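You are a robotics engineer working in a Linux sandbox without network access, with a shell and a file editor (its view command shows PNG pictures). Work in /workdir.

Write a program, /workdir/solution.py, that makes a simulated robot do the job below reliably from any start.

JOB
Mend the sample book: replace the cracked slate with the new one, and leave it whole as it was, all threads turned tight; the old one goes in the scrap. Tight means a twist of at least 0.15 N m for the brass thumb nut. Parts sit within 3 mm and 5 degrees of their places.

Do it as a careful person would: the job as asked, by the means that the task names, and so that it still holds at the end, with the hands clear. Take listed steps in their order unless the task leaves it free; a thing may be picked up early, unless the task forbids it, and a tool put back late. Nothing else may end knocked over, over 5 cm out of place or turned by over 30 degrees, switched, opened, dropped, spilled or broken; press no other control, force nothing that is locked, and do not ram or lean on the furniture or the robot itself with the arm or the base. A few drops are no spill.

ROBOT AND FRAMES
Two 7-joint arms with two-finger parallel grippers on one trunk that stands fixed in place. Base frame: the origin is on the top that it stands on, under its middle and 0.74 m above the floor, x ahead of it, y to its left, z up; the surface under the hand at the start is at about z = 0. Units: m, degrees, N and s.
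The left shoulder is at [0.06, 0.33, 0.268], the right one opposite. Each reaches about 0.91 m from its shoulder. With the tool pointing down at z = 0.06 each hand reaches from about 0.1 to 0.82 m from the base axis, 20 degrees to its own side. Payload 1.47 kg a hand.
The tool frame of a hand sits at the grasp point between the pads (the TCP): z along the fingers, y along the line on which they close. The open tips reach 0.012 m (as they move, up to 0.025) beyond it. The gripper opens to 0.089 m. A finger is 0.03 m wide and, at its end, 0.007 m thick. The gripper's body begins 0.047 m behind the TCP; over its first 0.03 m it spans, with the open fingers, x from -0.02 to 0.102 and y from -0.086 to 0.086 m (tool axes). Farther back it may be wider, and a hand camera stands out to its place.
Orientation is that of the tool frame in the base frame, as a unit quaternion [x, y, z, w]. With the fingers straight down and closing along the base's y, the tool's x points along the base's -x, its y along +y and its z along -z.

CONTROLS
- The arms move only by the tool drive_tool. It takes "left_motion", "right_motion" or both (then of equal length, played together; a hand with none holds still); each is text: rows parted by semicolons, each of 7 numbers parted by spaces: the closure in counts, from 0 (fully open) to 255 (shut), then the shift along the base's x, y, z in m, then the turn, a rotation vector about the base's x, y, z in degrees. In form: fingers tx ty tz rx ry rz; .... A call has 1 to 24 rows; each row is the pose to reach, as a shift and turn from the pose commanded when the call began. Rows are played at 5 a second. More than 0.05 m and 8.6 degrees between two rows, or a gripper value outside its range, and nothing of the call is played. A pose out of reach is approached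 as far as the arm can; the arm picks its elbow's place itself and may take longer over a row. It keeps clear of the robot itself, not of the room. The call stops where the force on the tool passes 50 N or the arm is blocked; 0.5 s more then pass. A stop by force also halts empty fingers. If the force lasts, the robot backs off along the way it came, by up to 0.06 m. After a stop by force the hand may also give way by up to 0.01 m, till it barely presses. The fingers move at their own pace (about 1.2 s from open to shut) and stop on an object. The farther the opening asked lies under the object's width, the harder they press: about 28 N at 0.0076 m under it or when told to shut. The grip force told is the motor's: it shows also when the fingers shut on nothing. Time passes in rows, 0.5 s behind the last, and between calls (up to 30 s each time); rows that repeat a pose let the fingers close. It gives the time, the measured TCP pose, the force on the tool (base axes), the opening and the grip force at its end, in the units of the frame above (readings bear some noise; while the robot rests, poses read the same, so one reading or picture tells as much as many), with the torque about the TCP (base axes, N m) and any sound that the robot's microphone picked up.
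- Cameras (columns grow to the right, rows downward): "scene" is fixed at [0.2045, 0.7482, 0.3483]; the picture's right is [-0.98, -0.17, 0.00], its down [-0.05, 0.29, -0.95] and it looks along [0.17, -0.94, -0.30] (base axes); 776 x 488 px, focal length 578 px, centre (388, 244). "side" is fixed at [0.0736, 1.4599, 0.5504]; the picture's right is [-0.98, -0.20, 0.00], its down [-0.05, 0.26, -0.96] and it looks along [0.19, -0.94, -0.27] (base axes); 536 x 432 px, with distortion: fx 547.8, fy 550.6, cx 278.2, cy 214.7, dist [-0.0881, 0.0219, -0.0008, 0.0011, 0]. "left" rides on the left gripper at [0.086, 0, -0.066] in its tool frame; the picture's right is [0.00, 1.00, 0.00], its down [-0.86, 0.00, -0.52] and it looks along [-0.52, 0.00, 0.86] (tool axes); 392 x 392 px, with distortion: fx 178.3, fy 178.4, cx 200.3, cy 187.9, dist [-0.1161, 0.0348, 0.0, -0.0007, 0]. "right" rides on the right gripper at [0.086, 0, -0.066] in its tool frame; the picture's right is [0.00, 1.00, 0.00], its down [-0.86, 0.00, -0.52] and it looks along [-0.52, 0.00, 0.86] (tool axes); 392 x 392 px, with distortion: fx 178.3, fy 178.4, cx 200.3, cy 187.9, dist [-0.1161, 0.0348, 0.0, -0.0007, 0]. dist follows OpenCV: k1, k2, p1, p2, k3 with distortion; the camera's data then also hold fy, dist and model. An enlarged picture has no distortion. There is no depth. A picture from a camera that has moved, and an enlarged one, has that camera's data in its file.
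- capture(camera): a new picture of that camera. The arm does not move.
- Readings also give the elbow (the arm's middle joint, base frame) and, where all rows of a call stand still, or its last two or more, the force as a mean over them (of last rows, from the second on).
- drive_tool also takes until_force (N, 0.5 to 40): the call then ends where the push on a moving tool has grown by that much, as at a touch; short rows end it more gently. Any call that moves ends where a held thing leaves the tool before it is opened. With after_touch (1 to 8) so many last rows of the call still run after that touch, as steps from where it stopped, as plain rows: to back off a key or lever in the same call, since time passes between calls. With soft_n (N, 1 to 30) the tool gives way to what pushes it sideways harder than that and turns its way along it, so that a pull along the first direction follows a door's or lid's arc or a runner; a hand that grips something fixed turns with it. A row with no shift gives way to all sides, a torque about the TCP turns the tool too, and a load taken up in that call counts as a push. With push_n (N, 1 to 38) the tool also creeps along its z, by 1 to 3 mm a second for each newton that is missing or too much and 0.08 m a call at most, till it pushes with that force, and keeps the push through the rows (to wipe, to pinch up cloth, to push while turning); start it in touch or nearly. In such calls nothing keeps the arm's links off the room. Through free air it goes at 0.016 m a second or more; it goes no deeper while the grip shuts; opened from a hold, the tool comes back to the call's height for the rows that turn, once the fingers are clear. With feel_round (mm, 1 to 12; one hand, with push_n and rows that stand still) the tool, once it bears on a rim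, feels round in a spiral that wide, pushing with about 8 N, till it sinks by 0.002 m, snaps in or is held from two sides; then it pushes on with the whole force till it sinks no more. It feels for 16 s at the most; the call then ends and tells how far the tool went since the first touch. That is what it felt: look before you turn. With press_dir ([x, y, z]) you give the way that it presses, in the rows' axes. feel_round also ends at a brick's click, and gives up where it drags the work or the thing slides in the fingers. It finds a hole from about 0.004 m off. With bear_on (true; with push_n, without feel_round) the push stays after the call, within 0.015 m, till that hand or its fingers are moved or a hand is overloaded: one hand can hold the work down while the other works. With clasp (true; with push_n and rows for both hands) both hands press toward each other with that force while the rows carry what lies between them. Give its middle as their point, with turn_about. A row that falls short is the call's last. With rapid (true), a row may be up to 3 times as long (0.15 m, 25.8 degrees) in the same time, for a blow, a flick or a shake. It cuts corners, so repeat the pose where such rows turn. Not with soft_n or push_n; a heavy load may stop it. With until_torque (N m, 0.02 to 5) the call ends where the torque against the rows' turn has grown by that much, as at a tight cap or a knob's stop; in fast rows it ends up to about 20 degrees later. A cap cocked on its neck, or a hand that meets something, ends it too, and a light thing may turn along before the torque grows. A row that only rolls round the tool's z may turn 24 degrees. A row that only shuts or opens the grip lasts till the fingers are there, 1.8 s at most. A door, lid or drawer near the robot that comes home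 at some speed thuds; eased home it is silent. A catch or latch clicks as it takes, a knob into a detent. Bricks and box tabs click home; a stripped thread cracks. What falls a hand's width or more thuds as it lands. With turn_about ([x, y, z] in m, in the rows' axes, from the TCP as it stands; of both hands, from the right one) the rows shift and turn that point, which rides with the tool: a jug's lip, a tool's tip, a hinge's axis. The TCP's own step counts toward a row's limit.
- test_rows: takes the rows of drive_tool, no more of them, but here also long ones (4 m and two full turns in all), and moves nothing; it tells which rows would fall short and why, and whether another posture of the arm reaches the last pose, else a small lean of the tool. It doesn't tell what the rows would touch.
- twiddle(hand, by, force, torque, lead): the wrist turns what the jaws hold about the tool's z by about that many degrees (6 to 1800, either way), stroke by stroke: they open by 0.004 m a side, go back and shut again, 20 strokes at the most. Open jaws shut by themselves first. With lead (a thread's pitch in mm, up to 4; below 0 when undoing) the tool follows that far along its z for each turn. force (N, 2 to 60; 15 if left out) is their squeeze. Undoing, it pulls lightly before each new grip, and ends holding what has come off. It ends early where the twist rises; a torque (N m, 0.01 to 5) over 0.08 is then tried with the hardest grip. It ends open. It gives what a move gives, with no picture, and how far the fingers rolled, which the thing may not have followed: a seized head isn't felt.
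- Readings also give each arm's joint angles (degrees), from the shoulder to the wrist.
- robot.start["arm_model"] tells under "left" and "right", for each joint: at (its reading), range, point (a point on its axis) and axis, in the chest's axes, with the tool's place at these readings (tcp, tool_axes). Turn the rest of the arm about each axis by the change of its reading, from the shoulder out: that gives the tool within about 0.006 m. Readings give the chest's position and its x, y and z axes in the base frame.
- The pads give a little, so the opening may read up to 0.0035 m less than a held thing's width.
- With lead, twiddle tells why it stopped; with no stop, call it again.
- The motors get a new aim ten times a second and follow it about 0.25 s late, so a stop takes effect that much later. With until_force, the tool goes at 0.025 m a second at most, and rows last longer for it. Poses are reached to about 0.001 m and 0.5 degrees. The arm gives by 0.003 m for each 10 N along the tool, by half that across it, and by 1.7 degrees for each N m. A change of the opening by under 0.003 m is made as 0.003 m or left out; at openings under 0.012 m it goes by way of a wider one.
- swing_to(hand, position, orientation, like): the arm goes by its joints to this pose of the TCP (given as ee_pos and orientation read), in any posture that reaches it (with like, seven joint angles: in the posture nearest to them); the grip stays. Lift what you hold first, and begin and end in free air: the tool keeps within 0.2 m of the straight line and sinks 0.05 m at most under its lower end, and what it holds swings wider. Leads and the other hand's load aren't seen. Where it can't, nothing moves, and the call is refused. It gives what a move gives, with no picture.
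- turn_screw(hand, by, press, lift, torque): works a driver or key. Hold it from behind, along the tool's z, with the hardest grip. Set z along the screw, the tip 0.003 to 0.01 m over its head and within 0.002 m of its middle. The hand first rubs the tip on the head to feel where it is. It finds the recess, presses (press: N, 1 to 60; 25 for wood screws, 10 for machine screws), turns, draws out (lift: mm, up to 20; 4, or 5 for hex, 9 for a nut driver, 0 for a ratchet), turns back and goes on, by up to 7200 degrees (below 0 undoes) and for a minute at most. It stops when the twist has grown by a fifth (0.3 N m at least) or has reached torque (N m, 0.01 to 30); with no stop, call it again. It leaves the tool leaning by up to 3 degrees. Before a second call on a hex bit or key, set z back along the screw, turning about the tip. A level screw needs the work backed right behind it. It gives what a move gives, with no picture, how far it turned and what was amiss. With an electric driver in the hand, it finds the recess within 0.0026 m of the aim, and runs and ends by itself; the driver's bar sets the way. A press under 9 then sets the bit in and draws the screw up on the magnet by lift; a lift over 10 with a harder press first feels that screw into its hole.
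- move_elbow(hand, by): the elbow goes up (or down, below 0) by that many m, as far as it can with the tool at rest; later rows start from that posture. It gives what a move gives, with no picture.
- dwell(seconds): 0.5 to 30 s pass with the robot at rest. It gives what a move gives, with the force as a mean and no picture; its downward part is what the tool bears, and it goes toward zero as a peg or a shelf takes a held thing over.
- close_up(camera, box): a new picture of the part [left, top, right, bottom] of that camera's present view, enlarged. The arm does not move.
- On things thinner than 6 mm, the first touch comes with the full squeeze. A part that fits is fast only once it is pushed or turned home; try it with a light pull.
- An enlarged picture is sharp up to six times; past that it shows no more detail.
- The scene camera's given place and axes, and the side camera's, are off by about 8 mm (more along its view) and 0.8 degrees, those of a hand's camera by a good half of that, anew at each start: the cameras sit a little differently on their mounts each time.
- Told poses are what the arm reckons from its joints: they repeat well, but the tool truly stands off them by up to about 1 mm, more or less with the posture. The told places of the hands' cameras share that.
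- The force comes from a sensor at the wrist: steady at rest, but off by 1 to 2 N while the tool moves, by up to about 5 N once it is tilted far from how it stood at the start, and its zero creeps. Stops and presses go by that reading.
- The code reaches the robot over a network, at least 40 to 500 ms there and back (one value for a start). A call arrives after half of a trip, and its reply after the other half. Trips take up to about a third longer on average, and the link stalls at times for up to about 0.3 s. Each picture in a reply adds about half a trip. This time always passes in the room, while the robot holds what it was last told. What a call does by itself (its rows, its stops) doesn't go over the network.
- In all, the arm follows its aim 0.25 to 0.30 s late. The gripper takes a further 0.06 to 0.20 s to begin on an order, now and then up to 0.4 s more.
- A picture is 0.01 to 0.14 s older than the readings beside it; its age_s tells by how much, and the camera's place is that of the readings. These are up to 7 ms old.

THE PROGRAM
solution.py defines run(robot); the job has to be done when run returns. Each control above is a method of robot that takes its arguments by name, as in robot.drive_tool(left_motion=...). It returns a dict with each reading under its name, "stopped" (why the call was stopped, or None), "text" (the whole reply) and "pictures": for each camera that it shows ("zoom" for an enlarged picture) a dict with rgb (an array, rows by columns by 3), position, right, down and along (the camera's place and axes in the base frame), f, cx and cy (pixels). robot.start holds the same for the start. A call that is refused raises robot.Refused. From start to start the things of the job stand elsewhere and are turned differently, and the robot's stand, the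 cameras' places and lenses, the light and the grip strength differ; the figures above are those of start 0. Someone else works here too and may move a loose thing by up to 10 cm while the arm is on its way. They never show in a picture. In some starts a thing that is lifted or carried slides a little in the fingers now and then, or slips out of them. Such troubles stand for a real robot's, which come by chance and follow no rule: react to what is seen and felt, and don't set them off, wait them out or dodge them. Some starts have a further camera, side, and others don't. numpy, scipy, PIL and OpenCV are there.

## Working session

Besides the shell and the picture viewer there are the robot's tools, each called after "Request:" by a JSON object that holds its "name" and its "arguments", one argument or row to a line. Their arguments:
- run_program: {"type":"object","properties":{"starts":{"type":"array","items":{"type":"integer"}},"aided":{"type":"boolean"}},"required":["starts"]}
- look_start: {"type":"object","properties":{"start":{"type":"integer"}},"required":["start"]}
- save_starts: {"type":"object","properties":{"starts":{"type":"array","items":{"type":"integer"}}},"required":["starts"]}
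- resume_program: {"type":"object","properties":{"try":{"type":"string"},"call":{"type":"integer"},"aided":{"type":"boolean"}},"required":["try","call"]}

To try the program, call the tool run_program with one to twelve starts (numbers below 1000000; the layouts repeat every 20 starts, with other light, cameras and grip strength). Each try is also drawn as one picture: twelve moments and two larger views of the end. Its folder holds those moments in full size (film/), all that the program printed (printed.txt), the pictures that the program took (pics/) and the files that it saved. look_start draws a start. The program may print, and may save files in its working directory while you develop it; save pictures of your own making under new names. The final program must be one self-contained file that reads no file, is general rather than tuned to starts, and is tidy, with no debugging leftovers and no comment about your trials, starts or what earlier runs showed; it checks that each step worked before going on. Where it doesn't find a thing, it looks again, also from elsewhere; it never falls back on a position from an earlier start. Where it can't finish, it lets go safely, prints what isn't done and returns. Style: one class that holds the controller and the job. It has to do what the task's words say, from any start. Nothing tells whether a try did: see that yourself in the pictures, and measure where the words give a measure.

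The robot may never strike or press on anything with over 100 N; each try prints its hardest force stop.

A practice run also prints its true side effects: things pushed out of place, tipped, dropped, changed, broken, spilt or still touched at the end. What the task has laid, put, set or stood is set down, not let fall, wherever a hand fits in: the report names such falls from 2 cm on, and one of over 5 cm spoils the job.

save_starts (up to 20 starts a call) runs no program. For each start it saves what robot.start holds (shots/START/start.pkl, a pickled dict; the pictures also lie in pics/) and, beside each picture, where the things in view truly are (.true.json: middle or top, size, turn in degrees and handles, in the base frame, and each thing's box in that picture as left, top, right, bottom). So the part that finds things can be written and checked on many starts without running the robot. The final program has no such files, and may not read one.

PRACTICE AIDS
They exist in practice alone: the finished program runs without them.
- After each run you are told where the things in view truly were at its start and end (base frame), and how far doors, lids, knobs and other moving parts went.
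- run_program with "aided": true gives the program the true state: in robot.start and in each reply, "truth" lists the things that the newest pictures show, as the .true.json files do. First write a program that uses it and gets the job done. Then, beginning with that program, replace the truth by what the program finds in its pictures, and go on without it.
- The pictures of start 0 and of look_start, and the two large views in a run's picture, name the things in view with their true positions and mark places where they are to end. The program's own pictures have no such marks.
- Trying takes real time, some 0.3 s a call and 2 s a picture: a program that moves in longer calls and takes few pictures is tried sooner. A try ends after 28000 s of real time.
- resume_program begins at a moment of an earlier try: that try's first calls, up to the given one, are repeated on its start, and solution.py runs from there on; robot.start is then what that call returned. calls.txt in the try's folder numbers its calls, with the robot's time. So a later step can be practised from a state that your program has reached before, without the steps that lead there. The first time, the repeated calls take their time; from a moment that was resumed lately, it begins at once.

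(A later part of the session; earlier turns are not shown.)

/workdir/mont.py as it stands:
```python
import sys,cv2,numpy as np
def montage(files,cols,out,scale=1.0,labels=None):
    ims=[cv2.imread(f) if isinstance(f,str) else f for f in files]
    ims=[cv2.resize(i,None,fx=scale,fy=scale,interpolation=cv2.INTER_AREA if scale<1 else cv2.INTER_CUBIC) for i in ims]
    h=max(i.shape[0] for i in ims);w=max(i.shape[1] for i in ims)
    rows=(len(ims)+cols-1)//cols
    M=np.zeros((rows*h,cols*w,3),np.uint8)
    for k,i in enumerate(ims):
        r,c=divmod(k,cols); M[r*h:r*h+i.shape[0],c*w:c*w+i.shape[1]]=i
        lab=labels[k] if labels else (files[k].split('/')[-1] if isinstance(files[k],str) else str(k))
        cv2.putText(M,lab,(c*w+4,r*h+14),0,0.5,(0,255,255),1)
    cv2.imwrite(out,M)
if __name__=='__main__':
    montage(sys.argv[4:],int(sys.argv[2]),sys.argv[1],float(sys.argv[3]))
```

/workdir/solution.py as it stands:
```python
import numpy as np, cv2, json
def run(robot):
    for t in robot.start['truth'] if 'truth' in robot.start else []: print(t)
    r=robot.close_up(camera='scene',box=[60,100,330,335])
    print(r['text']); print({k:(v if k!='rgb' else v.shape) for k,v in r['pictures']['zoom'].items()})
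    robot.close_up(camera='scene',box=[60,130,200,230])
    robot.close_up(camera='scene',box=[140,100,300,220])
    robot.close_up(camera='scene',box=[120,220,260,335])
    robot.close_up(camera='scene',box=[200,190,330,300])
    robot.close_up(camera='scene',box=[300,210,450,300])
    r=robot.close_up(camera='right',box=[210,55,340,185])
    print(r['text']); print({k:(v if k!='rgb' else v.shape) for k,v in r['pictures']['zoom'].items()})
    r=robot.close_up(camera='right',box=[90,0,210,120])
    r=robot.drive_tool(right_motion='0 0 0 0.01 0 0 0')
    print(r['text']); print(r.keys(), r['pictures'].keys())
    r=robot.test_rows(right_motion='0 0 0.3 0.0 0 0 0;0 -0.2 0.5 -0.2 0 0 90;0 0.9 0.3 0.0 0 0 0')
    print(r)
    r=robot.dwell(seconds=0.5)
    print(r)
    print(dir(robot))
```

View /workdir/v/a.png

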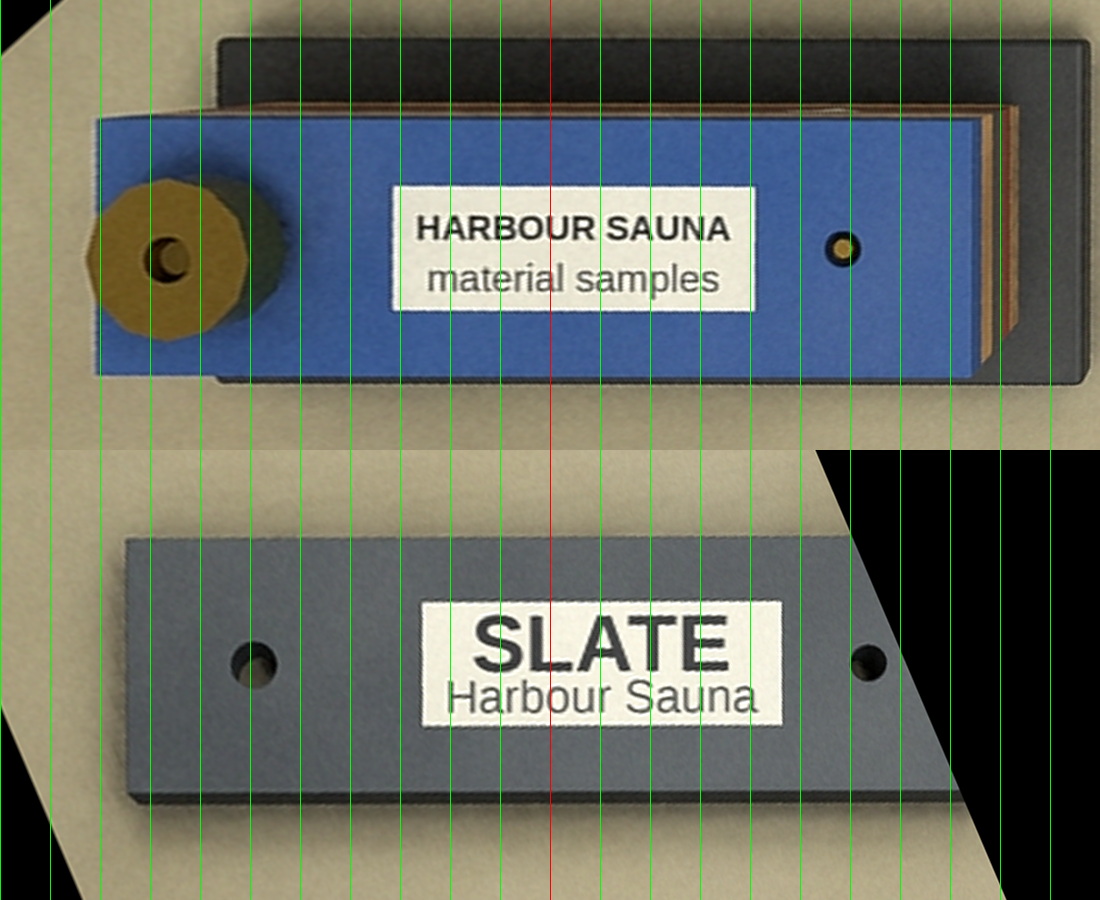

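```bash
cd /workdir; cat > lib0.py <<'E'
import numpy as np, cv2, json, math
from scipy.spatial.transform import Rotation as Rot
np.set_printoptions(precision=4,suppress=True,linewidth=200)
def down(yaw,pitch=0.0):
    a=math.radians(yaw)
    R=np.array([[math.cos(a),math.sin(a),0],[math.sin(a),-math.cos(a),0],[0,0,-1.0]])
    return R@Rot.from_euler('y',pitch,degrees=True).as_matrix()
class C:
    def __init__(s,robot):
        s.r=robot; s.last=robot.start; s.g={'left':0,'right':0}
        s.T={t['name']:t for t in robot.start.get('truth',[])}
    def pose(s,h='right'):
        return np.array(s.last[h+'_ee_pos']),Rot.from_quat(s.last[h+'_orientation']).as_matrix()
    def call(s,name,h='right',show=True,**k):
        r=getattr(s.r,name)(**k)
        if 'time_s' in r and h+'_ee_pos' in r: s.last=r
        for t in r.get('truth',[]): s.T[t['name']]=t
        if show and h+'_ee_pos' in r:
            ex={a:b for a,b in r.items() if not a.startswith(('left_','right_','chest','truth','text','pictures','time_s','right joints','left joints')) and b is not None}
            print(name,r['time_s'],r[h+'_ee_pos'],r[h+'_orientation'],'F',r[h+'_wrist_force'],'M',r[h+'_moment'],'w',r[h+'_grip_width'],r[h+'_gripper_force'],'q',r[h+'_joint angles'],ex)
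        return r
    def move(s,p,R=None,h='right',step=0.04,g=None,hold=0,rv=None,show=True,**k):
        p0,R0=s.pose(h)
        if g is not None: s.g[h]=g
        d=np.array(p)-p0
        if rv is None: rv=np.zeros(3) if R is None else Rot.from_matrix(R@R0.T).as_rotvec(degrees=True)
        rv=np.array(rv,float)
        n=max(1,math.ceil(np.linalg.norm(d)/step),math.ceil(np.linalg.norm(rv)/8.4))
        m=math.ceil((n+hold)/24)
        for j in range(m):
            nn=math.ceil(n/m)
            rows=[[s.g[h],*(d/m*min(i+1,nn)/nn),*(rv/m*min(i+1,nn)/nn)] for i in range(nn+(hold if j==m-1 else 0))]
            txt=';'.join('%d %.5f %.5f %.5f %.3f %.3f %.3f'%tuple(r) for r in rows)
            r=s.call('drive_tool',h,show,**{h+'_motion':txt},**k)
        return r
    def grip(s,g,h='right',show=True):
        s.g[h]=g
        return s.call('drive_tool',h,show,**{h+'_motion':'%d 0 0 0 0 0 0'%g})
    def truth(s,*names):
        for n in names: t=s.T[n]; print('   ',n,t['centre'],t['yaw'],t['tilt'])
E
cat lib0.py > solution.py; cat >> solution.py <<'E'
def run(robot):
    c=C(robot)
    c.move([0.3,0.42,0.33],h='left')
    c.move([0.33,-0.50,0.06])
    for g in (0,40,80,100,110,120,150,170,190,255):
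        c.grip(g)
        c.move([0.33,-0.50,0.032],show=False)
        c.move([0.33,-0.50,0.0],step=0.002,until_force=3)
        r=c.call('dwell',seconds=0.5); print(r['right_mean force'])
        c.move([0.33,-0.50,0.05],show=False)
    c.grip(0)
    c.move([0.33,-0.50,0.2])
    n=np.array(c.T['brass thumb nut']['centre'])
    c.move([n[0],n[1],0.16],down(228))
    for yaw in (228,138,168,198,258,288):
        c.move([n[0],n[1],0.14],down(yaw))
        r=c.call('capture',camera='right'); print({k:v for k,v in r['pictures']['right'].items() if k!='rgb'}); print(r.keys())
E
```

```text
(no output)
```

Request:
{"name": "run_program", "arguments": {
  "starts": [0],
  "aided": true
}}

```text
start 0: the program ran to its end; ended at 102 s after 67 calls; force stops 0; side effects: none; picture: runs/003_start0/film.png
truly, at the start (base frame, m): sample book back middle [0.387, -0.143, 0.039], turned -132.0 degrees; cork sample middle [0.387, -0.143, 0.021], turned -132.0 degrees; brick sample middle [0.387, -0.143, 0.031], turned -132.0 degrees; new slate middle [0.276, -0.373, 0.005], turned 157.0 degrees; oak sample middle [0.387, -0.143, 0.051], turned -132.0 degrees; sample book cover middle [0.387, -0.143, 0.061], turned -132.0 degrees; brass thumb nut middle [0.427, -0.099, 0.073], turned -132.0 degrees; cracked slate middle [0.387, -0.143, 0.041], turned -132.0 degrees; scrap top [0.359, 0.162, 0.004], turned -107.0 degrees; scrap tray middle [0.359, 0.162, 0.013], turned -107.0 degrees; sample book leaflet middle [0.656, -0.11, 0.133], turned -104.0 degrees
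truly, at the end (base frame, m): sample book back middle [0.387, -0.143, 0.039], turned -132.0 degrees; cork sample middle [0.387, -0.143, 0.021], turned -132.0 degrees; brick sample middle [0.387, -0.143, 0.031], turned -132.0 degrees; new slate middle [0.276, -0.373, 0.005], turned 157.0 degrees; oak sample middle [0.387, -0.143, 0.051], turned -132.0 degrees; sample book cover middle [0.387, -0.143, 0.061], turned -132.0 degrees; brass thumb nut middle [0.427, -0.099, 0.073], turned -132.0 degrees; cracked slate middle [0.387, -0.143, 0.041], turned -132.0 degrees; scrap top [0.359, 0.162, 0.004], turned -107.0 degrees; sample book leaflet middle [0.656, -0.11, 0.133], turned -104.0 degrees; scrap tray middle [0.359, 0.162, 0.013], turned -107.0 degrees
3}
dict_keys(['stopped', 'text', 'taken', 'truth', 'pictures'])
drive_tool 94.0 [0.4261, -0.0996, 0.1399] [0.104, 0.995, 0.002, -0.003] F [-0.4, -0.2, 0.2] M [0.01, -0.07, 0.0] w 0.0888 0.0 q [124.2, -22.0, -89.0, 131.2, -27.5, 52.7, -115.2] {}
{'position': array([ 0.342 , -0.082 ,  0.2075]), 'right': array([0.2095, 0.9778, 0.0045]), 'down': array([ 0.8395, -0.1822,  0.5119]), 'along': array([ 0.5014, -0.1034, -0.8591]), 'f': 178.3, 'cx': 200.3, 'cy': 187.9, 'fy': 178.4, 'dist': array([-0.1161,  0.0348,  0.    , -0.0007,  0.    ]), 'model': 'radial', 'age_s': 0.026}
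dict_keys(['stopped', 'text', 'taken', 'truth', 'pictures'])
drive_tool 96.2 [0.4279, -0.0991, 0.1404] [-0.157, 0.988, 0.001, 0.001] F [-0.2, 0.0, -0.1] M [-0.01, -0.03, 0.02] w 0.0888 0.0 q [125.4, -29.5, -88.4, 130.3, -36.2, 56.4, -138.8] {}
{'position': array([ 0.3454, -0.126 ,  0.207 ]), 'right': array([-0.3062,  0.9519,  0.0022]), 'down': array([0.8141, 0.2607, 0.5189]), 'along': array([ 0.4935,  0.1607, -0.8548]), 'f': 178.3, 'cx': 200.3, 'cy': 187.9, 'fy': 178.4, 'dist': array([-0.1161,  0.0348,  0.    , -0.0007,  0.    ]), 'model': 'radial', 'age_s': 0.041}
dict_keys(['stopped', 'text', 'taken', 'truth', 'pictures'])
drive_tool 99.2 [0.4269, -0.0992, 0.14] [-0.629, 0.777, 0.004, 0.003] F [-0.1, -0.3, -0.1] M [0.03, -0.01, 0.0] w 0.0888 0.0 q [134.3, -82.1, -74.9, 126.0, -74.6, 96.9, -175.6] {}
{'position': array([ 0.4084, -0.1841,  0.2065]), 'right': array([-0.9775,  0.2107, -0.0012]), 'down': array([0.1791, 0.8339, 0.5222]), 'along': array([ 0.111 ,  0.5102, -0.8529]), 'f': 178.3, 'cx': 200.3, 'cy': 187.9, 'fy': 178.4, 'dist': array([-0.1161,  0.0348,  0.    , -0.0007,  0.    ]), 'model': 'radial', 'age_s': 0.055}
dict_keys(['stopped', 'text', 'taken', 'truth', 'pictures'])
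drive_tool 100.8 [0.4267, -0.0989, 0.1401] [-0.643, 0.766, 0.001, 0.003] F [-0.2, -0.4, -0.3] M [0.06, -0.02, 0.02] w 0.0888 0.0 q [139.3, -96.1, -68.8, 125.4, -82.7, 110.5, -175.2] {'right hand out of reach, approached as far as the arm can': 'row 1 (row 1: joint 7 at its end (1 is at the shoulder); short by 0.0 m and 5.0 degrees)'}
{'position': array([ 0.4112, -0.1846,  0.2067]), 'right': array([-0.9847,  0.1742, -0.0029]), 'down': array([0.1473, 0.841 , 0.5206]), 'along': array([ 0.0931,  0.5123, -0.8537]), 'f': 178.3, 'cx': 200.3, 'cy': 187.9, 'fy': 178.4, 'dist': array([-0.1161,  0.0348,  0.    , -0.0007,  0.    ]), 'model': 'radial', 'age_s': 0.039}
dict_keys(['stopped', 'text', 'taken', 'truth', 'pictures'])
```

```bash
cd /workdir; grep -v "^dict_keys\|^{'pos" runs/003_start0/printed.txt | cut -c1-330 | awk 'NR<12 || /dwell|stopped/ || NR>40' | sed 's/ q \[[^]]*\]//' ; python3 mont.py v/a.png 3 1.5 runs/003_start0/pics/00[1-6]_right.png
```

```text
drive_tool 3.8 [0.3, 0.4191, 0.3303] [0.0, 1.0, 0.0, 0.0] F [0.1, -0.2, -0.1] M [0.03, 0.01, 0.0] w 0.0888 0.1 {}
drive_tool 6.5 [0.3298, -0.4996, 0.0601] [-0.001, 1.0, 0.002, 0.0] F [-0.5, -0.3, 0.1] M [0.02, -0.07, 0.0] w 0.0888 0.1 {}
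drive_tool 7.6 [0.3299, -0.4998, 0.0601] [0.0, 1.0, 0.0, 0.0] F [-0.4, -0.4, 0.1] M [0.04, -0.05, 0.01] w 0.0888 0.0 {}
drive_tool 11.9 [0.3304, -0.5001, 0.0126] [0.0, 1.0, 0.0, 0.0] F [-0.4, -0.1, 0.3] M [0.0, -0.03, 0.0] w 0.0888 0.2 {'stopped': "stopped in row 12 (right hand): the force on the tool changed by as much as was asked; the commanded pose now lies on the row's line, as far along as 
dwell 13.3 [0.3304, -0.5, 0.0126] [0.0, 1.0, 0.0, 0.0] F [-0.3, -0.2, 0.3] M [0.01, -0.05, -0.01] w 0.0888 0.0 {}
[-0.31, -0.25, 0.23]
drive_tool 15.8 [0.3299, -0.4997, 0.0498] [0.0, 1.0, 0.0, 0.0] F [-0.1, -0.4, -0.1] M [0.04, -0.02, -0.02] w 0.0747 0.1 {}
drive_tool 19.7 [0.3299, -0.5008, 0.0174] [0.0, 1.0, 0.0, 0.0] F [-0.4, -0.4, 0.6] M [0.04, -0.06, 0.0] w 0.0747 0.3 {'stopped': "stopped in row 9 (right hand): the force on the tool changed by as much as was asked; the commanded pose now lies on the row's line, as far along as 
dwell 21.0 [0.3299, -0.5008, 0.0174] [0.0, 1.0, 0.0, 0.0] F [-0.6, -0.4, 0.3] M [0.04, -0.04, 0.01] w 0.0747 0.4 {}
[-0.58, -0.5, 0.35]
drive_tool 24.0 [0.3297, -0.4989, 0.0495] [0.0, 1.0, 0.0, 0.0] F [-0.2, -0.4, 0.1] M [0.06, -0.04, -0.01] w 0.0609 0.1 {}
drive_tool 27.6 [0.3304, -0.5006, 0.0211] [0.0, 1.0, 0.0, 0.0] F [-0.3, -0.1, 0.6] M [0.02, -0.05, 0.01] w 0.0609 0.1 {'stopped': "stopped in row 8 (right hand): the force on the tool changed by as much as was asked; the commanded pose now lies on the row's line, as far along as
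dwell 28.9 [0.3304, -0.5006, 0.0211] [0.0, 1.0, 0.0, 0.0] F [-0.3, -0.2, 0.5] M [0.02, -0.04, 0.01] w 0.0609 0.1 {}
drive_tool 34.7 [0.3301, -0.5003, 0.0223] [0.0, 1.0, 0.0, 0.0] F [-0.4, -0.1, 0.3] M [0.01, -0.07, 0.01] w 0.054 0.0 {'stopped': "stopped in row 7 (right hand): the force on the tool changed by as much as was asked; the commanded pose now lies on the row's line, as far along as 
dwell 36.1 [0.33, -0.5003, 0.0223] [0.0, 1.0, 0.0, 0.0] F [-0.3, -0.2, 0.1] M [0.02, -0.06, 0.0] w 0.054 0.0 {}
drive_tool 42.2 [0.3303, -0.4998, 0.0228] [0.0, 1.0, 0.0, 0.0] F [-0.3, -0.3, 0.8] M [0.04, -0.08, 0.0] w 0.0507 0.1 {'stopped': "stopped in row 7 (right hand): the force on the tool changed by as much as was asked; the commanded pose now lies on the row's line, as far along as 
dwell 43.5 [0.3303, -0.4998, 0.0228] [0.0, 1.0, 0.0, 0.0] F [-0.4, -0.3, 0.6] M [0.03, -0.07, 0.0] w 0.0507 0.1 {}
drive_tool 49.6 [0.3302, -0.4995, 0.0234] [0.0, 1.0, 0.0, 0.0] F [-0.2, -0.4, 0.5] M [0.04, -0.02, 0.0] w 0.0468 0.1 {'stopped': "stopped in row 7 (right hand): the force on the tool changed by as much as was asked; the commanded pose now lies on the row's line, as far along as 
dwell 50.9 [0.3302, -0.4995, 0.0234] [-0.001, 1.0, 0.0, 0.0] F [-0.2, -0.5, 0.5] M [0.06, -0.02, 0.02] w 0.0468 0.1 {}
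drive_tool 56.6 [0.3296, -0.4996, 0.0246] [-0.001, 1.0, 0.0, 0.0] F [-0.5, 0.0, 0.8] M [0.0, -0.02, 0.01] w 0.0369 0.1 {'stopped': "stopped in row 6 (right hand): the force on the tool changed by as much as was asked; the commanded pose now lies on the row's line, as far along a
dwell 57.9 [0.3297, -0.4996, 0.0246] [-0.001, 1.0, 0.0, 0.0] F [-0.3, 0.0, 0.4] M [-0.01, -0.03, 0.01] w 0.0369 0.0 {}
drive_tool 63.6 [0.3295, -0.5002, 0.0252] [0.0, 1.0, 0.0, 0.0] F [-0.6, -0.4, 0.3] M [0.02, -0.12, 0.0] w 0.03 0.0 {'stopped': "stopped in row 6 (right hand): the force on the tool changed by as much as was asked; the commanded pose now lies on the row's line, as far along as th
dwell 64.9 [0.3294, -0.5, 0.0252] [-0.001, 1.0, 0.0, 0.0] F [-0.8, -0.3, 0.1] M [0.01, -0.12, 0.0] w 0.03 0.1 {}
drive_tool 70.4 [0.3298, -0.5005, 0.0253] [-0.001, 1.0, 0.0, 0.0] F [-0.5, -0.2, 0.5] M [0.03, -0.04, 0.02] w 0.0228 0.1 {'stopped': "stopped in row 6 (right hand): the force on the tool changed by as much as was asked; the commanded pose now lies on the row's line, as far along
dwell 71.7 [0.3298, -0.5005, 0.0253] [-0.001, 1.0, 0.0, 0.0] F [-0.4, -0.3, 0.4] M [0.03, -0.01, 0.01] w 0.0228 0.1 {}
drive_tool 77.5 [0.3303, -0.5, 0.0244] [-0.001, 1.0, 0.0, -0.001] F [-0.4, 0.0, 0.6] M [0.02, -0.04, 0.01] w 0.0 22.6 {'stopped': "stopped in row 6 (right hand): the force on the tool changed by as much as was asked; the commanded pose now lies on the row's line, as far along as
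dwell 78.8 [0.3303, -0.5, 0.0244] [-0.001, 1.0, 0.0, 0.0] F [-0.4, -0.2, 0.2] M [0.03, -0.05, 0.01] w 0.0 22.5 {}
[-0.39, -0.05, 0.29]
drive_tool 82.2 [0.3297, -0.5007, 0.0498] [-0.001, 1.0, -0.001, -0.001] F [-0.4, -0.3, -0.2] M [0.04, -0.05, 0.01] w 0.0888 0.1 {}
drive_tool 83.9 [0.33, -0.499, 0.2004] [-0.001, 1.0, -0.002, 0.001] F [0.3, -0.7, 0.0] M [0.07, 0.03, 0.01] w 0.0888 0.0 {}
drive_tool 87.0 [0.4269, -0.1001, 0.1593] [-0.404, 0.915, 0.001, -0.003] F [0.4, -0.2, -0.1] M [0.01, 0.04, 0.01] w 0.0888 0.1 {}
drive_tool 88.1 [0.4269, -0.0978, 0.1409] [-0.409, 0.912, -0.001, 0.001] F [-0.4, -0.6, 0.6] M [0.1, -0.03, 0.03] w 0.0888 0.0 {}
drive_tool 91.7 [0.4277, -0.0991, 0.1395] [0.359, 0.933, -0.001, 0.002] F [-0.4, -0.2, 0.3] M [0.04, -0.04, 0.01] w 0.0888 0.2 {}
drive_tool 94.0 [0.4261, -0.0996, 0.1399] [0.104, 0.995, 0.002, -0.003] F [-0.4, -0.2, 0.2] M [0.01, -0.07, 0.0] w 0.0888 0.0 {}
drive_tool 96.2 [0.4279, -0.0991, 0.1404] [-0.157, 0.988, 0.001, 0.001] F [-0.2, 0.0, -0.1] M [-0.01, -0.03, 0.02] w 0.0888 0.0 {}
drive_tool 99.2 [0.4269, -0.0992, 0.14] [-0.629, 0.777, 0.004, 0.003] F [-0.1, -0.3, -0.1] M [0.03, -0.01, 0.0] w 0.0888 0.0 {}
drive_tool 100.8 [0.4267, -0.0989, 0.1401] [-0.643, 0.766, 0.001, 0.003] F [-0.2, -0.4, -0.3] M [0.06, -0.02, 0.02] w 0.0888 0.0 {'right hand out of reach, approached as far as the arm can': 'row 1 (row 1: joint 7 at its end (1 is at the shoulder); short by 0.0 m and 5.0 degre[ WARN:0@0.008] global loadsave.cpp:275 findDecoder imread_('runs/003_start0/pics/00[1-6]_right.png'): can't open/read file: check file path/integrity
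Traceback (most recent call last):
  File "/workdir/mont.py", line 14, in <module>
    montage(sys.argv[4:],int(sys.argv[2]),sys.argv[1],float(sys.argv[3]))
    ~~~~~~~^^^^^^^^^^^^^^^^^^^^^^^^^^^^^^^^^^^^^^^^^^^^^^^^^^^^^^^^^^^^^^
  File "/workdir/mont.py", line 4, in montage
    ims=[cv2.resize(i,None,fx=scale,fy=scale,interpolation=cv2.INTER_AREA if scale<1 else cv2.INTER_CUBIC) for i in ims]
         ~~~~~~~~~~^^^^^^^^^^^^^^^^^^^^^^^^^^^^^^^^^^^^^^^^^^^^^^^^^^^^^^^^^^^^^^^^^^^^^^^^^^^^^^^^^^^^^^^
cv2.error: OpenCV(4.12.0) /io/opencv/modules/imgproc/src/resize.cpp:4208: error: (-215:Assertion failed) !ssize.empty() in function 'resize'
```

View /workdir/runs/003_start0/film.png

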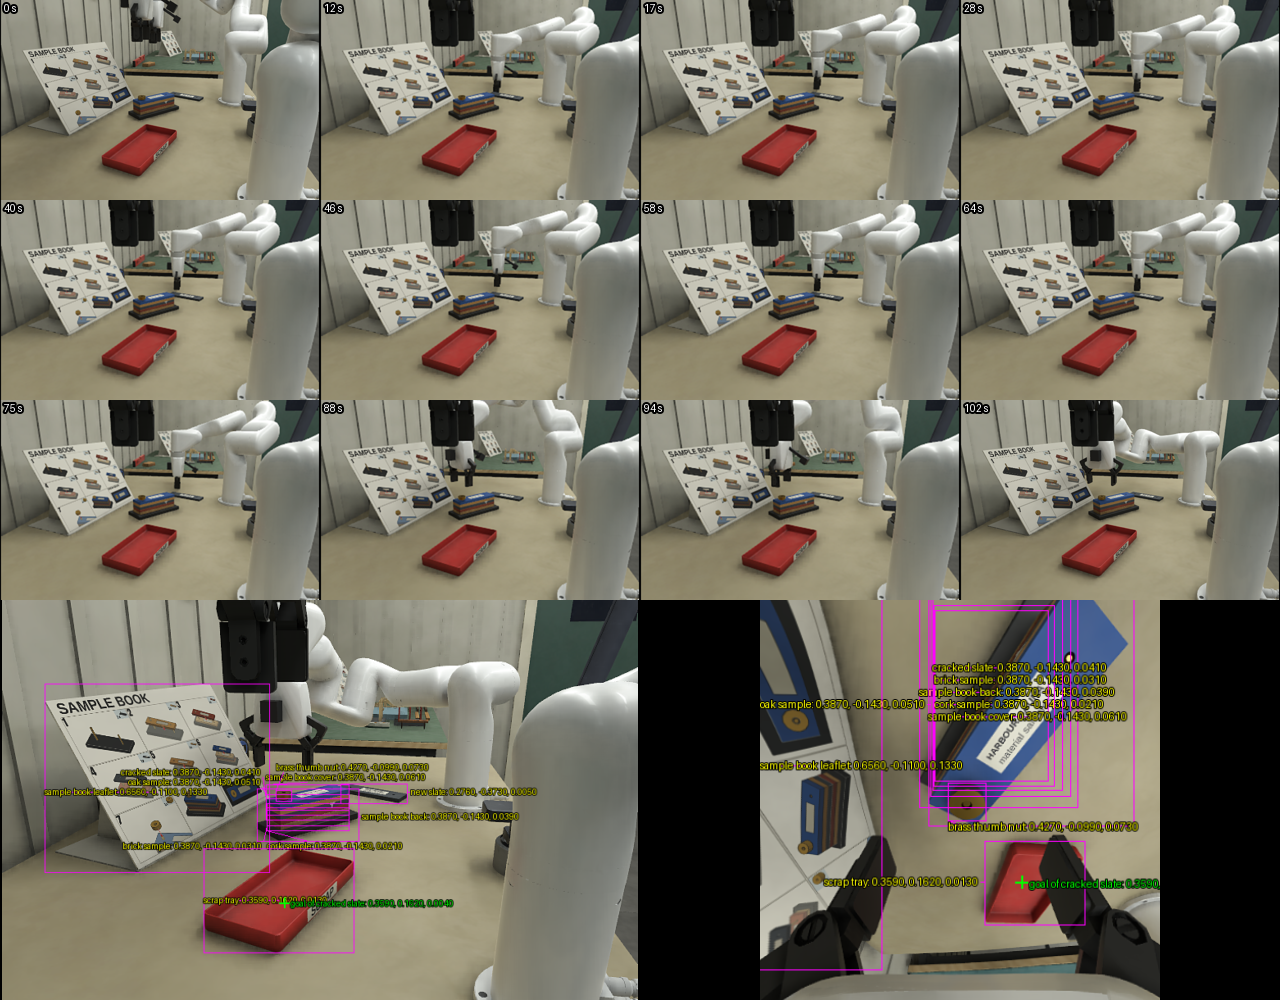

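```bash
cd /workdir; grep -m1 stopped.:..sto runs/003_start0/printed.txt | cut -c150-900; ls runs/003_start0/pics | tail -4
cat > lib0.py <<'E'
import numpy as np, cv2, json, math
from scipy.spatial.transform import Rotation as Rot
np.set_printoptions(precision=4,suppress=True,linewidth=200)
def down(yaw,pitch=0.0):
    a=math.radians(yaw)
    R=np.array([[math.cos(a),math.sin(a),0],[math.sin(a),-math.cos(a),0],[0,0,-1.0]])
    return R@Rot.from_euler('y',pitch,degrees=True).as_matrix()
def cnt(w): return int(round((0.0888-w)/0.000348))
class C:
    def __init__(s,robot):
        s.r=robot; s.last=robot.start; s.g={'left':0,'right':0}
        s.T={t['name']:t for t in robot.start.get('truth',[])}
        s.cmd={h:s.pose(h) for h in s.g}
    def pose(s,h='right'):
        return np.array(s.last[h+'_ee_pos']),Rot.from_quat(s.last[h+'_orientation']).as_matrix()
    def call(s,name,h='right',show=True,**k):
        r=getattr(s.r,name)(**k)
        if 'time_s' in r and h+'_ee_pos' in r: s.last=r
        for t in r.get('truth',[]): s.T[t['name']]=t
        if h+'_ee_pos' in r and (r['stopped'] or name in('twiddle','swing_to')): s.cmd[h]=s.pose(h)
        if show and h+'_ee_pos' in r:
            ex={a:(b[:60] if a=='stopped' and name=='drive_tool' else b) for a,b in r.items() if not a.startswith(('left_','right_','chest','truth','text','pictures','time_s','right joints','left joints')) and b is not None}
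            p,R=s.pose(h)
            print(name[:5],r['time_s'],r[h+'_ee_pos'],'yaw %.2f tilt %.2f %.2f'%(math.degrees(math.atan2(R[1,0],R[0,0])),math.degrees(R[2,0]),math.degrees(R[2,1])),'F',r[h+'_wrist_force'],'M',r[h+'_moment'],'w',r[h+'_grip_width'],r[h+'_gripper_force'],'q',[round(x) for x in r[h+'_joint angles']],ex or '')
        return r
    def move(s,p,R=None,h='right',step=0.04,g=None,hold=0,rv=None,show=True,**k):
        p0,R0=s.cmd[h]
        if g is not None: s.g[h]=g
        d=np.array(p)-p0
        if rv is None: rv=np.zeros(3) if R is None else Rot.from_matrix(R@R0.T).as_rotvec(degrees=True)
        rv=np.array(rv,float)
        n=max(1,math.ceil(np.linalg.norm(d)/step),math.ceil(np.linalg.norm(rv)/8.4))
        m=math.ceil((n+hold)/24)
        s.cmd[h]=(np.array(p,float),Rot.from_rotvec(rv,degrees=True).as_matrix()@R0)
        for j in range(m):
            nn=math.ceil(n/m)
            rows=[[s.g[h],*(d/m*min(i+1,nn)/nn),*(rv/m*min(i+1,nn)/nn)] for i in range(nn+(hold if j==m-1 else 0))]
            txt=';'.join('%d %.5f %.5f %.5f %.3f %.3f %.3f'%tuple(r) for r in rows)
            r=s.call('drive_tool',h,show,**{h+'_motion':txt},**k)
            if r['stopped']: break
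        return r
    def grip(s,g,h='right',show=True):
        s.g[h]=g
        return s.call('drive_tool',h,show,**{h+'_motion':'%d 0 0 0 0 0 0'%g})
    def truth(s,*names):
        for n in names: t=s.T[n]; print('   ',n,t['centre'],t['yaw'],t['tilt'])
    def shot(s,cam='right'):
        return s.call('capture',camera=cam)['pictures'][cam]
E
cat lib0.py > solution.py; cat >> solution.py <<'E'
def run(robot):
    c=C(robot)
    c.move([0.3,0.42,0.33],h='left')
    n=np.array(c.T['brass thumb nut']['centre'])
    q=Rot.from_matrix(down(48)).as_quat()
    c.call('swing_to',hand='right',position=[n[0],n[1],0.25],orientation=[float(x) for x in q],like=[32,-30,0,60,0,90,30])
    c.move([n[0],n[1],0.14],down(48))
    for yaw in (48,138,-42,48):
        c.move([n[0],n[1],0.14],down(yaw))
        c.call('dwell',seconds=0.5)
        c.shot()
    c.grip(cnt(0.045))
    c.move([n[0],n[1],0.094],step=0.01,hold=2)
    c.shot()
    r=c.call('twiddle',hand='right',by=-720,lead=-1.25,force=30)
    print(r['text'])
    c.shot(); c.truth('brass thumb nut','sample book back','sample book cover')
E
```

```text
.7, 72.9, -157.9] {'stopped': "stopped in row 12 (right hand): the force on the tool changed by as much as was asked; the commanded pose now lies on the row's line, as far along as the tool got", 'stopped in row 12 (right hand)': "the force on the tool changed by as much as was asked; the commanded pose now lies on the row's line, as far along as the tool got"}
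082_right.json
082_right.png
084_right.json
084_right.png
```

Request:
{"name": "run_program", "arguments": {
  "starts": [0],
  "aided": true
}}

```text
start 0: the program ran to its end; ended at 101 s after 20 calls; force stops 0; side effects: none; picture: runs/004_start0/film.png
truly, at the start (base frame, m): sample book back middle [0.387, -0.143, 0.039], turned -132.0 degrees; cork sample middle [0.387, -0.143, 0.021], turned -132.0 degrees; brick sample middle [0.387, -0.143, 0.031], turned -132.0 degrees; new slate middle [0.276, -0.373, 0.005], turned 157.0 degrees; oak sample middle [0.387, -0.143, 0.051], turned -132.0 degrees; sample book cover middle [0.387, -0.143, 0.061], turned -132.0 degrees; brass thumb nut middle [0.427, -0.099, 0.073], turned -132.0 degrees; cracked slate middle [0.387, -0.143, 0.041], turned -132.0 degrees; scrap top [0.359, 0.162, 0.004], turned -107.0 degrees; scrap tray middle [0.359, 0.162, 0.013], turned -107.0 degrees; sample book leaflet middle [0.656, -0.11, 0.133], turned -104.0 degrees
truly, at the end (base frame, m): sample book back middle [0.387, -0.144, 0.039], turned -132.0 degrees; cork sample middle [0.387, -0.144, 0.021], turned -132.0 degrees; brick sample middle [0.387, -0.144, 0.031], turned -132.0 degrees; new slate middle [0.276, -0.373, 0.005], turned 157.0 degrees; oak sample middle [0.387, -0.144, 0.051], turned -132.0 degrees; sample book cover middle [0.387, -0.144, 0.061], turned -132.0 degrees; brass thumb nut middle [0.427, -0.099, 0.075], turned -132.0 degrees; cracked slate middle [0.387, -0.144, 0.041], turned -132.0 degrees; scrap top [0.359, 0.162, 0.004], turned -107.0 degrees; sample book leaflet middle [0.656, -0.11, 0.133], turned -104.0 degrees; scrap tray middle [0.359, 0.162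, 0.013], turned -107.0 degrees
397] yaw 47.90 tilt 0.05 -0.10 F [-0.2, -0.5, -0.3] M [0.07, -0.02, 0.0] w 0.0888 0.0 q [35, 0, -3, 132, 0, 48, -16] 
drive 14.7 [0.4274, -0.0998, 0.1394] yaw 137.95 tilt -0.04 -0.11 F [0.1, -0.4, -0.4] M [0.05, 0.02, 0.01] w 0.0888 0.0 q [34, 0, -2, 132, 0, 48, -106] 
dwell 16.1 [0.4274, -0.0996, 0.1394] yaw 138.16 tilt -0.04 -0.11 F [0.0, -0.4, -0.3] M [0.05, 0.0, 0.0] w 0.0888 0.1 q [34, 0, -2, 132, 0, 48, -106] 
drive 21.9 [0.4276, -0.0999, 0.1394] yaw -41.94 tilt -0.17 0.19 F [-0.3, -0.4, 0.1] M [0.05, -0.05, 0.0] w 0.0888 0.0 q [32, 0, 0, 132, 0, 48, 74] 
dwell 23.2 [0.4276, -0.0998, 0.1395] yaw -41.84 tilt -0.17 0.19 F [-0.3, -0.4, 0.0] M [0.05, -0.05, 0.0] w 0.0888 0.1 q [32, 0, 0, 132, 0, 48, 74] 
drive 26.9 [0.4273, -0.099, 0.1392] yaw 48.05 tilt -0.20 0.16 F [-0.4, -0.4, 0.3] M [0.05, -0.07, 0.0] w 0.0888 0.1 q [31, 0, 2, 132, 0, 48, -16] 
dwell 28.2 [0.4271, -0.0992, 0.1398] yaw 48.16 tilt -0.20 0.16 F [-0.4, -0.3, 0.3] M [0.04, -0.04, 0.01] w 0.0888 0.0 q [31, 0, 2, 132, 0, 48, -16] 
drive 30.4 [0.4271, -0.0991, 0.1398] yaw 48.16 tilt -0.20 0.16 F [-0.2, -0.3, 0.4] M [0.04, -0.03, 0.01] w 0.0453 0.1 q [31, 0, 2, 132, 0, 48, -16] 
drive 32.7 [0.4271, -0.0994, 0.0934] yaw 48.16 tilt -0.20 0.16 F [-0.3, -0.3, 0.3] M [0.04, -0.04, 0.0] w 0.0453 0.1 q [30, 5, 2, 135, -1, 40, -15] 
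twidd 100.4 [0.427, -0.0985, 0.0964] yaw 48.16 tilt -0.27 0.88 F [-0.3, -0.4, -0.1] M [0.06, -0.04, 0.01] w 0.0453 0.0 q [21, 5, 12, 135, -3, 40, -13] {'fingers rolled': -720.0, 'strokes': 6}
time_s: 100.4
left_ee_pos: [0.3, 0.4191, 0.3303]
left_orientation: [0.0, 1.0, 0.0, 0.0]
left_wrist_force: [0.3, 0.2, 0.0]
left_mean force: [0.21, 0.09, 0.01]
left_moment: [-0.02, 0.03, -0.01]
left_grip_width: 0.0888
left_gripper_force: 0.0
left_joint angles: [36.0, -57.1, -31.7, 134.6, -26.4, 97.3, -166.2]
left_elbow: [-0.1031, 0.4831, 0.4651]
right_ee_pos: [0.427, -0.0985, 0.0964]
right_orientation: [0.913, 0.408, 0.001, 0.008]
right_wrist_force: [-0.3, -0.4, -0.1]
right_mean force: [-0.34, -0.27, -0.05]
right_moment: [0.06, -0.04, 0.01]
right_grip_width: 0.0453
right_gripper_force: 0.0
right_joint angles: [20.7, 5.1, 11.9, 134.9, -3.1, 40.2, -13.2]
right_elbow: [0.1291, -0.2931, 0.5551]
chest position: [-0.0002, -0.0001, 0.2679]
chest axes: [[1.0, 0.0, 0.0], [0.0, 1.0, 0.0], [0.0, 0.0, 1.0]]
fingers rolled: -720.0
strokes: 6
    brass thumb nut [0.427, -0.099, 0.075] -132.0 0
    sample book back [0.387, -0.144, 0.039] -132.0 0
    sample book cover [0.387, -0.144, 0.061] -132.0 0
```

```bash
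cd /workdir; tail -5 runs/004_start0/calls.txt; head -4 runs/004_start0/printed.txt; python3 mont.py v/a.png 3 1.5 $(ls runs/004_start0/pics/*_right.png | tail -6)
cat lib0.py > solution.py; cat >> solution.py <<'E'
def run(robot):
    c=C(robot); c.g['right']=cnt(0.045)
    c.call('dwell',seconds=0.5)
    for k in range(3):
        r=c.call('twiddle',hand='right',by=-720,lead=-1.25,force=30)
        c.shot(); c.truth('brass thumb nut','sample book back')
        if r['right_gripper_force']>3: break
    print(r['text'][-400:])
E
```

```text
16 30.4 s drive_tool
17 32.7 s drive_tool
18 33.1 s capture
19 100.4 s twiddle
20 100.8 s capture
drive 3.8 [0.3, 0.4191, 0.3303] yaw 180.00 tilt 0.00 0.00 F [0.1, -0.2, -0.1] M [0.03, 0.01, 0.0] w 0.0888 0.1 q [36, -57, -32, 135, -26, 97, -166] 
swing 7.2 [0.4267, -0.0987, 0.2504] yaw 47.90 tilt 0.05 -0.10 F [-0.3, -0.5, -0.1] M [0.06, -0.04, 0.01] w 0.0888 0.1 q [36, -8, -4, 122, 0, 66, -15] 
drive 8.7 [0.4271, -0.0996, 0.1399] yaw 47.90 tilt -0.06 -0.15 F [-0.1, -0.4, 0.1] M [0.05, -0.04, -0.02] w 0.0888 0.2 q [35, 0, -3, 132, 0, 48, -16] 
drive 9.8 [0.4269, -0.0999, 0.1398] yaw 47.90 tilt 0.05 -0.10 F [-0.2, -0.6, -0.2] M [0.09, -0.02, 0.0] w 0.0888 0.0 q [35, 0, -3, 132, 0, 48, -16] 
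```

View /workdir/v/a.png

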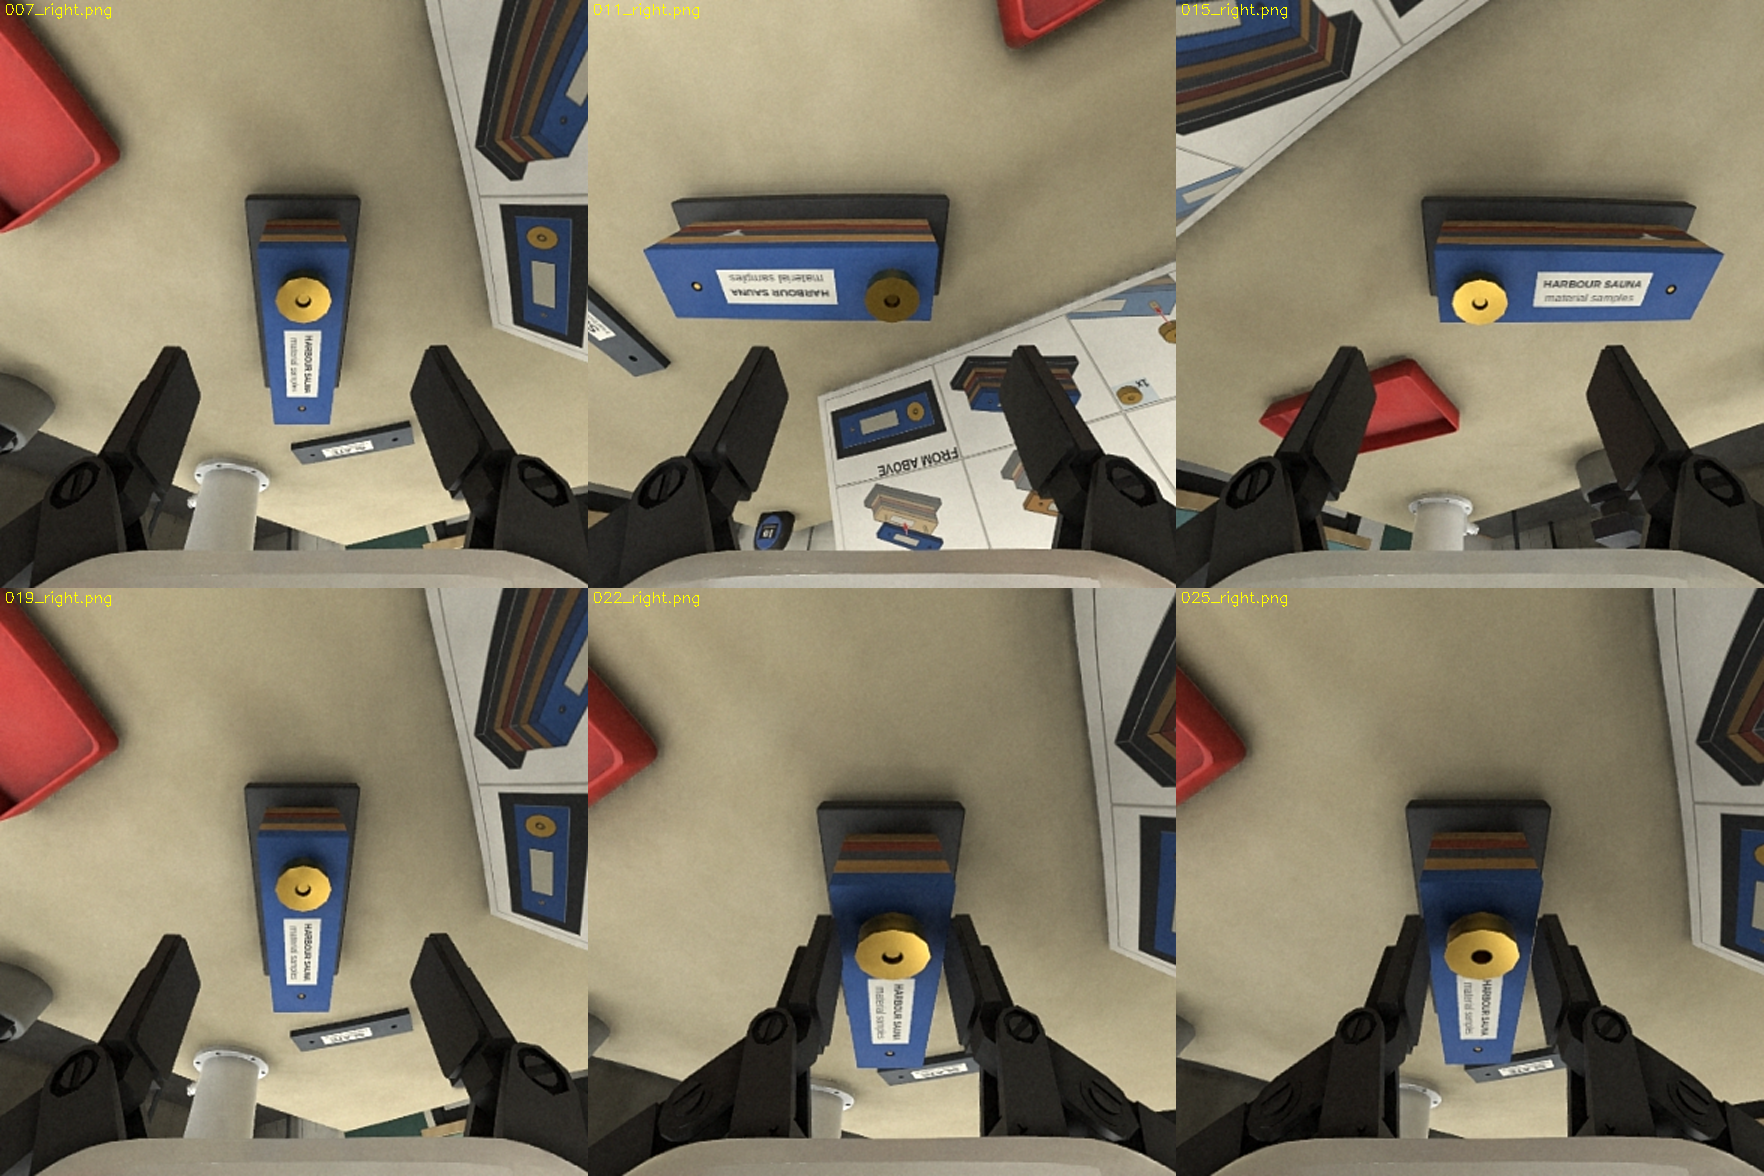

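Request:
{"name": "resume_program", "arguments": {
  "try": "004_start0",
  "call": 20,
  "aided": true
}}

```text
start 0: the program ran to its end; ended at 275 s after 7 calls; force stops 0; side effects: none; picture: runs/005_start0/film.png
truly, at the start (base frame, m): sample book back middle [0.387, -0.143, 0.039], turned -132.0 degrees; cork sample middle [0.387, -0.143, 0.021], turned -132.0 degrees; brick sample middle [0.387, -0.143, 0.031], turned -132.0 degrees; new slate middle [0.276, -0.373, 0.005], turned 157.0 degrees; oak sample middle [0.387, -0.143, 0.051], turned -132.0 degrees; sample book cover middle [0.387, -0.143, 0.061], turned -132.0 degrees; brass thumb nut middle [0.427, -0.099, 0.073], turned -132.0 degrees; cracked slate middle [0.387, -0.143, 0.041], turned -132.0 degrees; scrap top [0.359, 0.162, 0.004], turned -107.0 degrees; scrap tray middle [0.359, 0.162, 0.013], turned -107.0 degrees; sample book leaflet middle [0.656, -0.11, 0.133], turned -104.0 degrees
truly, at the end (base frame, m): sample book back middle [0.387, -0.144, 0.039], turned -132.0 degrees; cork sample middle [0.387, -0.144, 0.021], turned -132.0 degrees; brick sample middle [0.387, -0.144, 0.031], turned -132.0 degrees; new slate middle [0.276, -0.373, 0.005], turned 157.0 degrees; oak sample middle [0.387, -0.144, 0.051], turned -132.0 degrees; sample book cover middle [0.387, -0.144, 0.061], turned -132.0 degrees; brass thumb nut middle [0.427, -0.099, 0.08], turned 4.0 degrees; cracked slate middle [0.387, -0.144, 0.041], turned -132.0 degrees; scrap top [0.359, 0.162, 0.004], turned -107.0 degrees; sample book leaflet middle [0.656, -0.11, 0.133], turned -104.0 degrees; scrap tray middle [0.359, 0.162, 0.013], turned -107.0 degrees
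dwell 102.3 [0.427, -0.0987, 0.0962] yaw 48.16 tilt -0.27 0.88 F [-0.4, -0.2, 0.0] M [0.03, -0.05, 0.01] w 0.0453 0.1 q [21, 5, 12, 135, -3, 40, -13] 
twidd 171.0 [0.427, -0.0991, 0.0982] yaw 48.52 tilt -0.26 1.14 F [-0.4, -0.6, 0.3] M [0.08, -0.08, 0.01] w 0.0453 0.1 q [17, 5, 15, 135, -4, 40, -13] {'fingers rolled': -720.0, 'strokes': 6}
    brass thumb nut [0.427, -0.099, 0.078] -133.0 0
    sample book back [0.387, -0.144, 0.039] -132.0 0
twidd 240.9 [0.4273, -0.0988, 0.1008] yaw 49.02 tilt -0.50 1.91 F [-0.1, -0.2, -0.1] M [0.01, -0.01, 0.01] w 0.0453 0.1 q [16, 5, 17, 135, -5, 41, -12] {'fingers rolled': -720.0, 'strokes': 6}
    brass thumb nut [0.428, -0.1, 0.08] -134.0 0
    sample book back [0.387, -0.144, 0.039] -133.0 0
twidd 274.0 [0.4268, -0.0991, 0.1027] yaw 44.41 tilt -0.33 1.72 F [-0.3, -0.7, 0.1] M [0.09, -0.04, 0.02] w 0.0453 0.1 q [16, 4, 17, 135, -4, 41, -8] {'stopped': 'it turns too hard, or the strokes slip, at about 0.59 N m', 'fingers rolled': -208.0, 'strokes': 4}
    brass thumb nut [0.427, -0.099, 0.08] 4.0 0
    sample book back [0.387, -0.144, 0.039] -132.0 0
 0.12]
right_moment: [0.09, -0.04, 0.02]
right_grip_width: 0.0453
right_gripper_force: 0.1
right_joint angles: [16.1, 4.4, 16.8, 134.7, -4.5, 41.2, -8.2]
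right_elbow: [0.1261, -0.2952, 0.5559]
chest position: [-0.0002, -0.0001, 0.2679]
chest axes: [[1.0, 0.0, 0.0], [0.0, 1.0, 0.0], [0.0, 0.0, 1.0]]
fingers rolled: -208.0
strokes: 4
stopped: it turns too hard, or the strokes slip, at about 0.59 N m
```

```bash
cd /workdir; cat runs/005_start0/calls.txt | tail -8
cat lib0.py > solution.py; cat >> solution.py <<'E'
def run(robot):
    c=C(robot); c.g['right']=cnt(0.045)
    c.call('dwell',seconds=0.5)
    c.call('close_up',camera='right',box=[160,200,240,280])
    c.call('close_up',camera='scene',box=[315,205,375,255])
    p=c.pose()[0]
    c.move([0.427,-0.099,0.102],down(48),hold=2)
    c.grip(255)
    c.call('dwell',seconds=0.5)
    c.move([0.427,-0.099,0.112],step=0.001,until_force=3)
    c.call('dwell',seconds=0.5)
    c.call('close_up',camera='scene',box=[315,205,375,255])
    c.truth('brass thumb nut','sample book back')
    c.move([0.427,-0.099,0.14],step=0.003,until_force=3)
    c.call('close_up',camera='scene',box=[315,205,375,255])
    c.truth('brass thumb nut','sample book back')
E
```

```text
20 100.8 s capture
21 102.3 s dwell
22 171.0 s twiddle
23 171.3 s capture
24 240.9 s twiddle
25 241.2 s capture
26 274.0 s twiddle
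27 274.3 s capture
```

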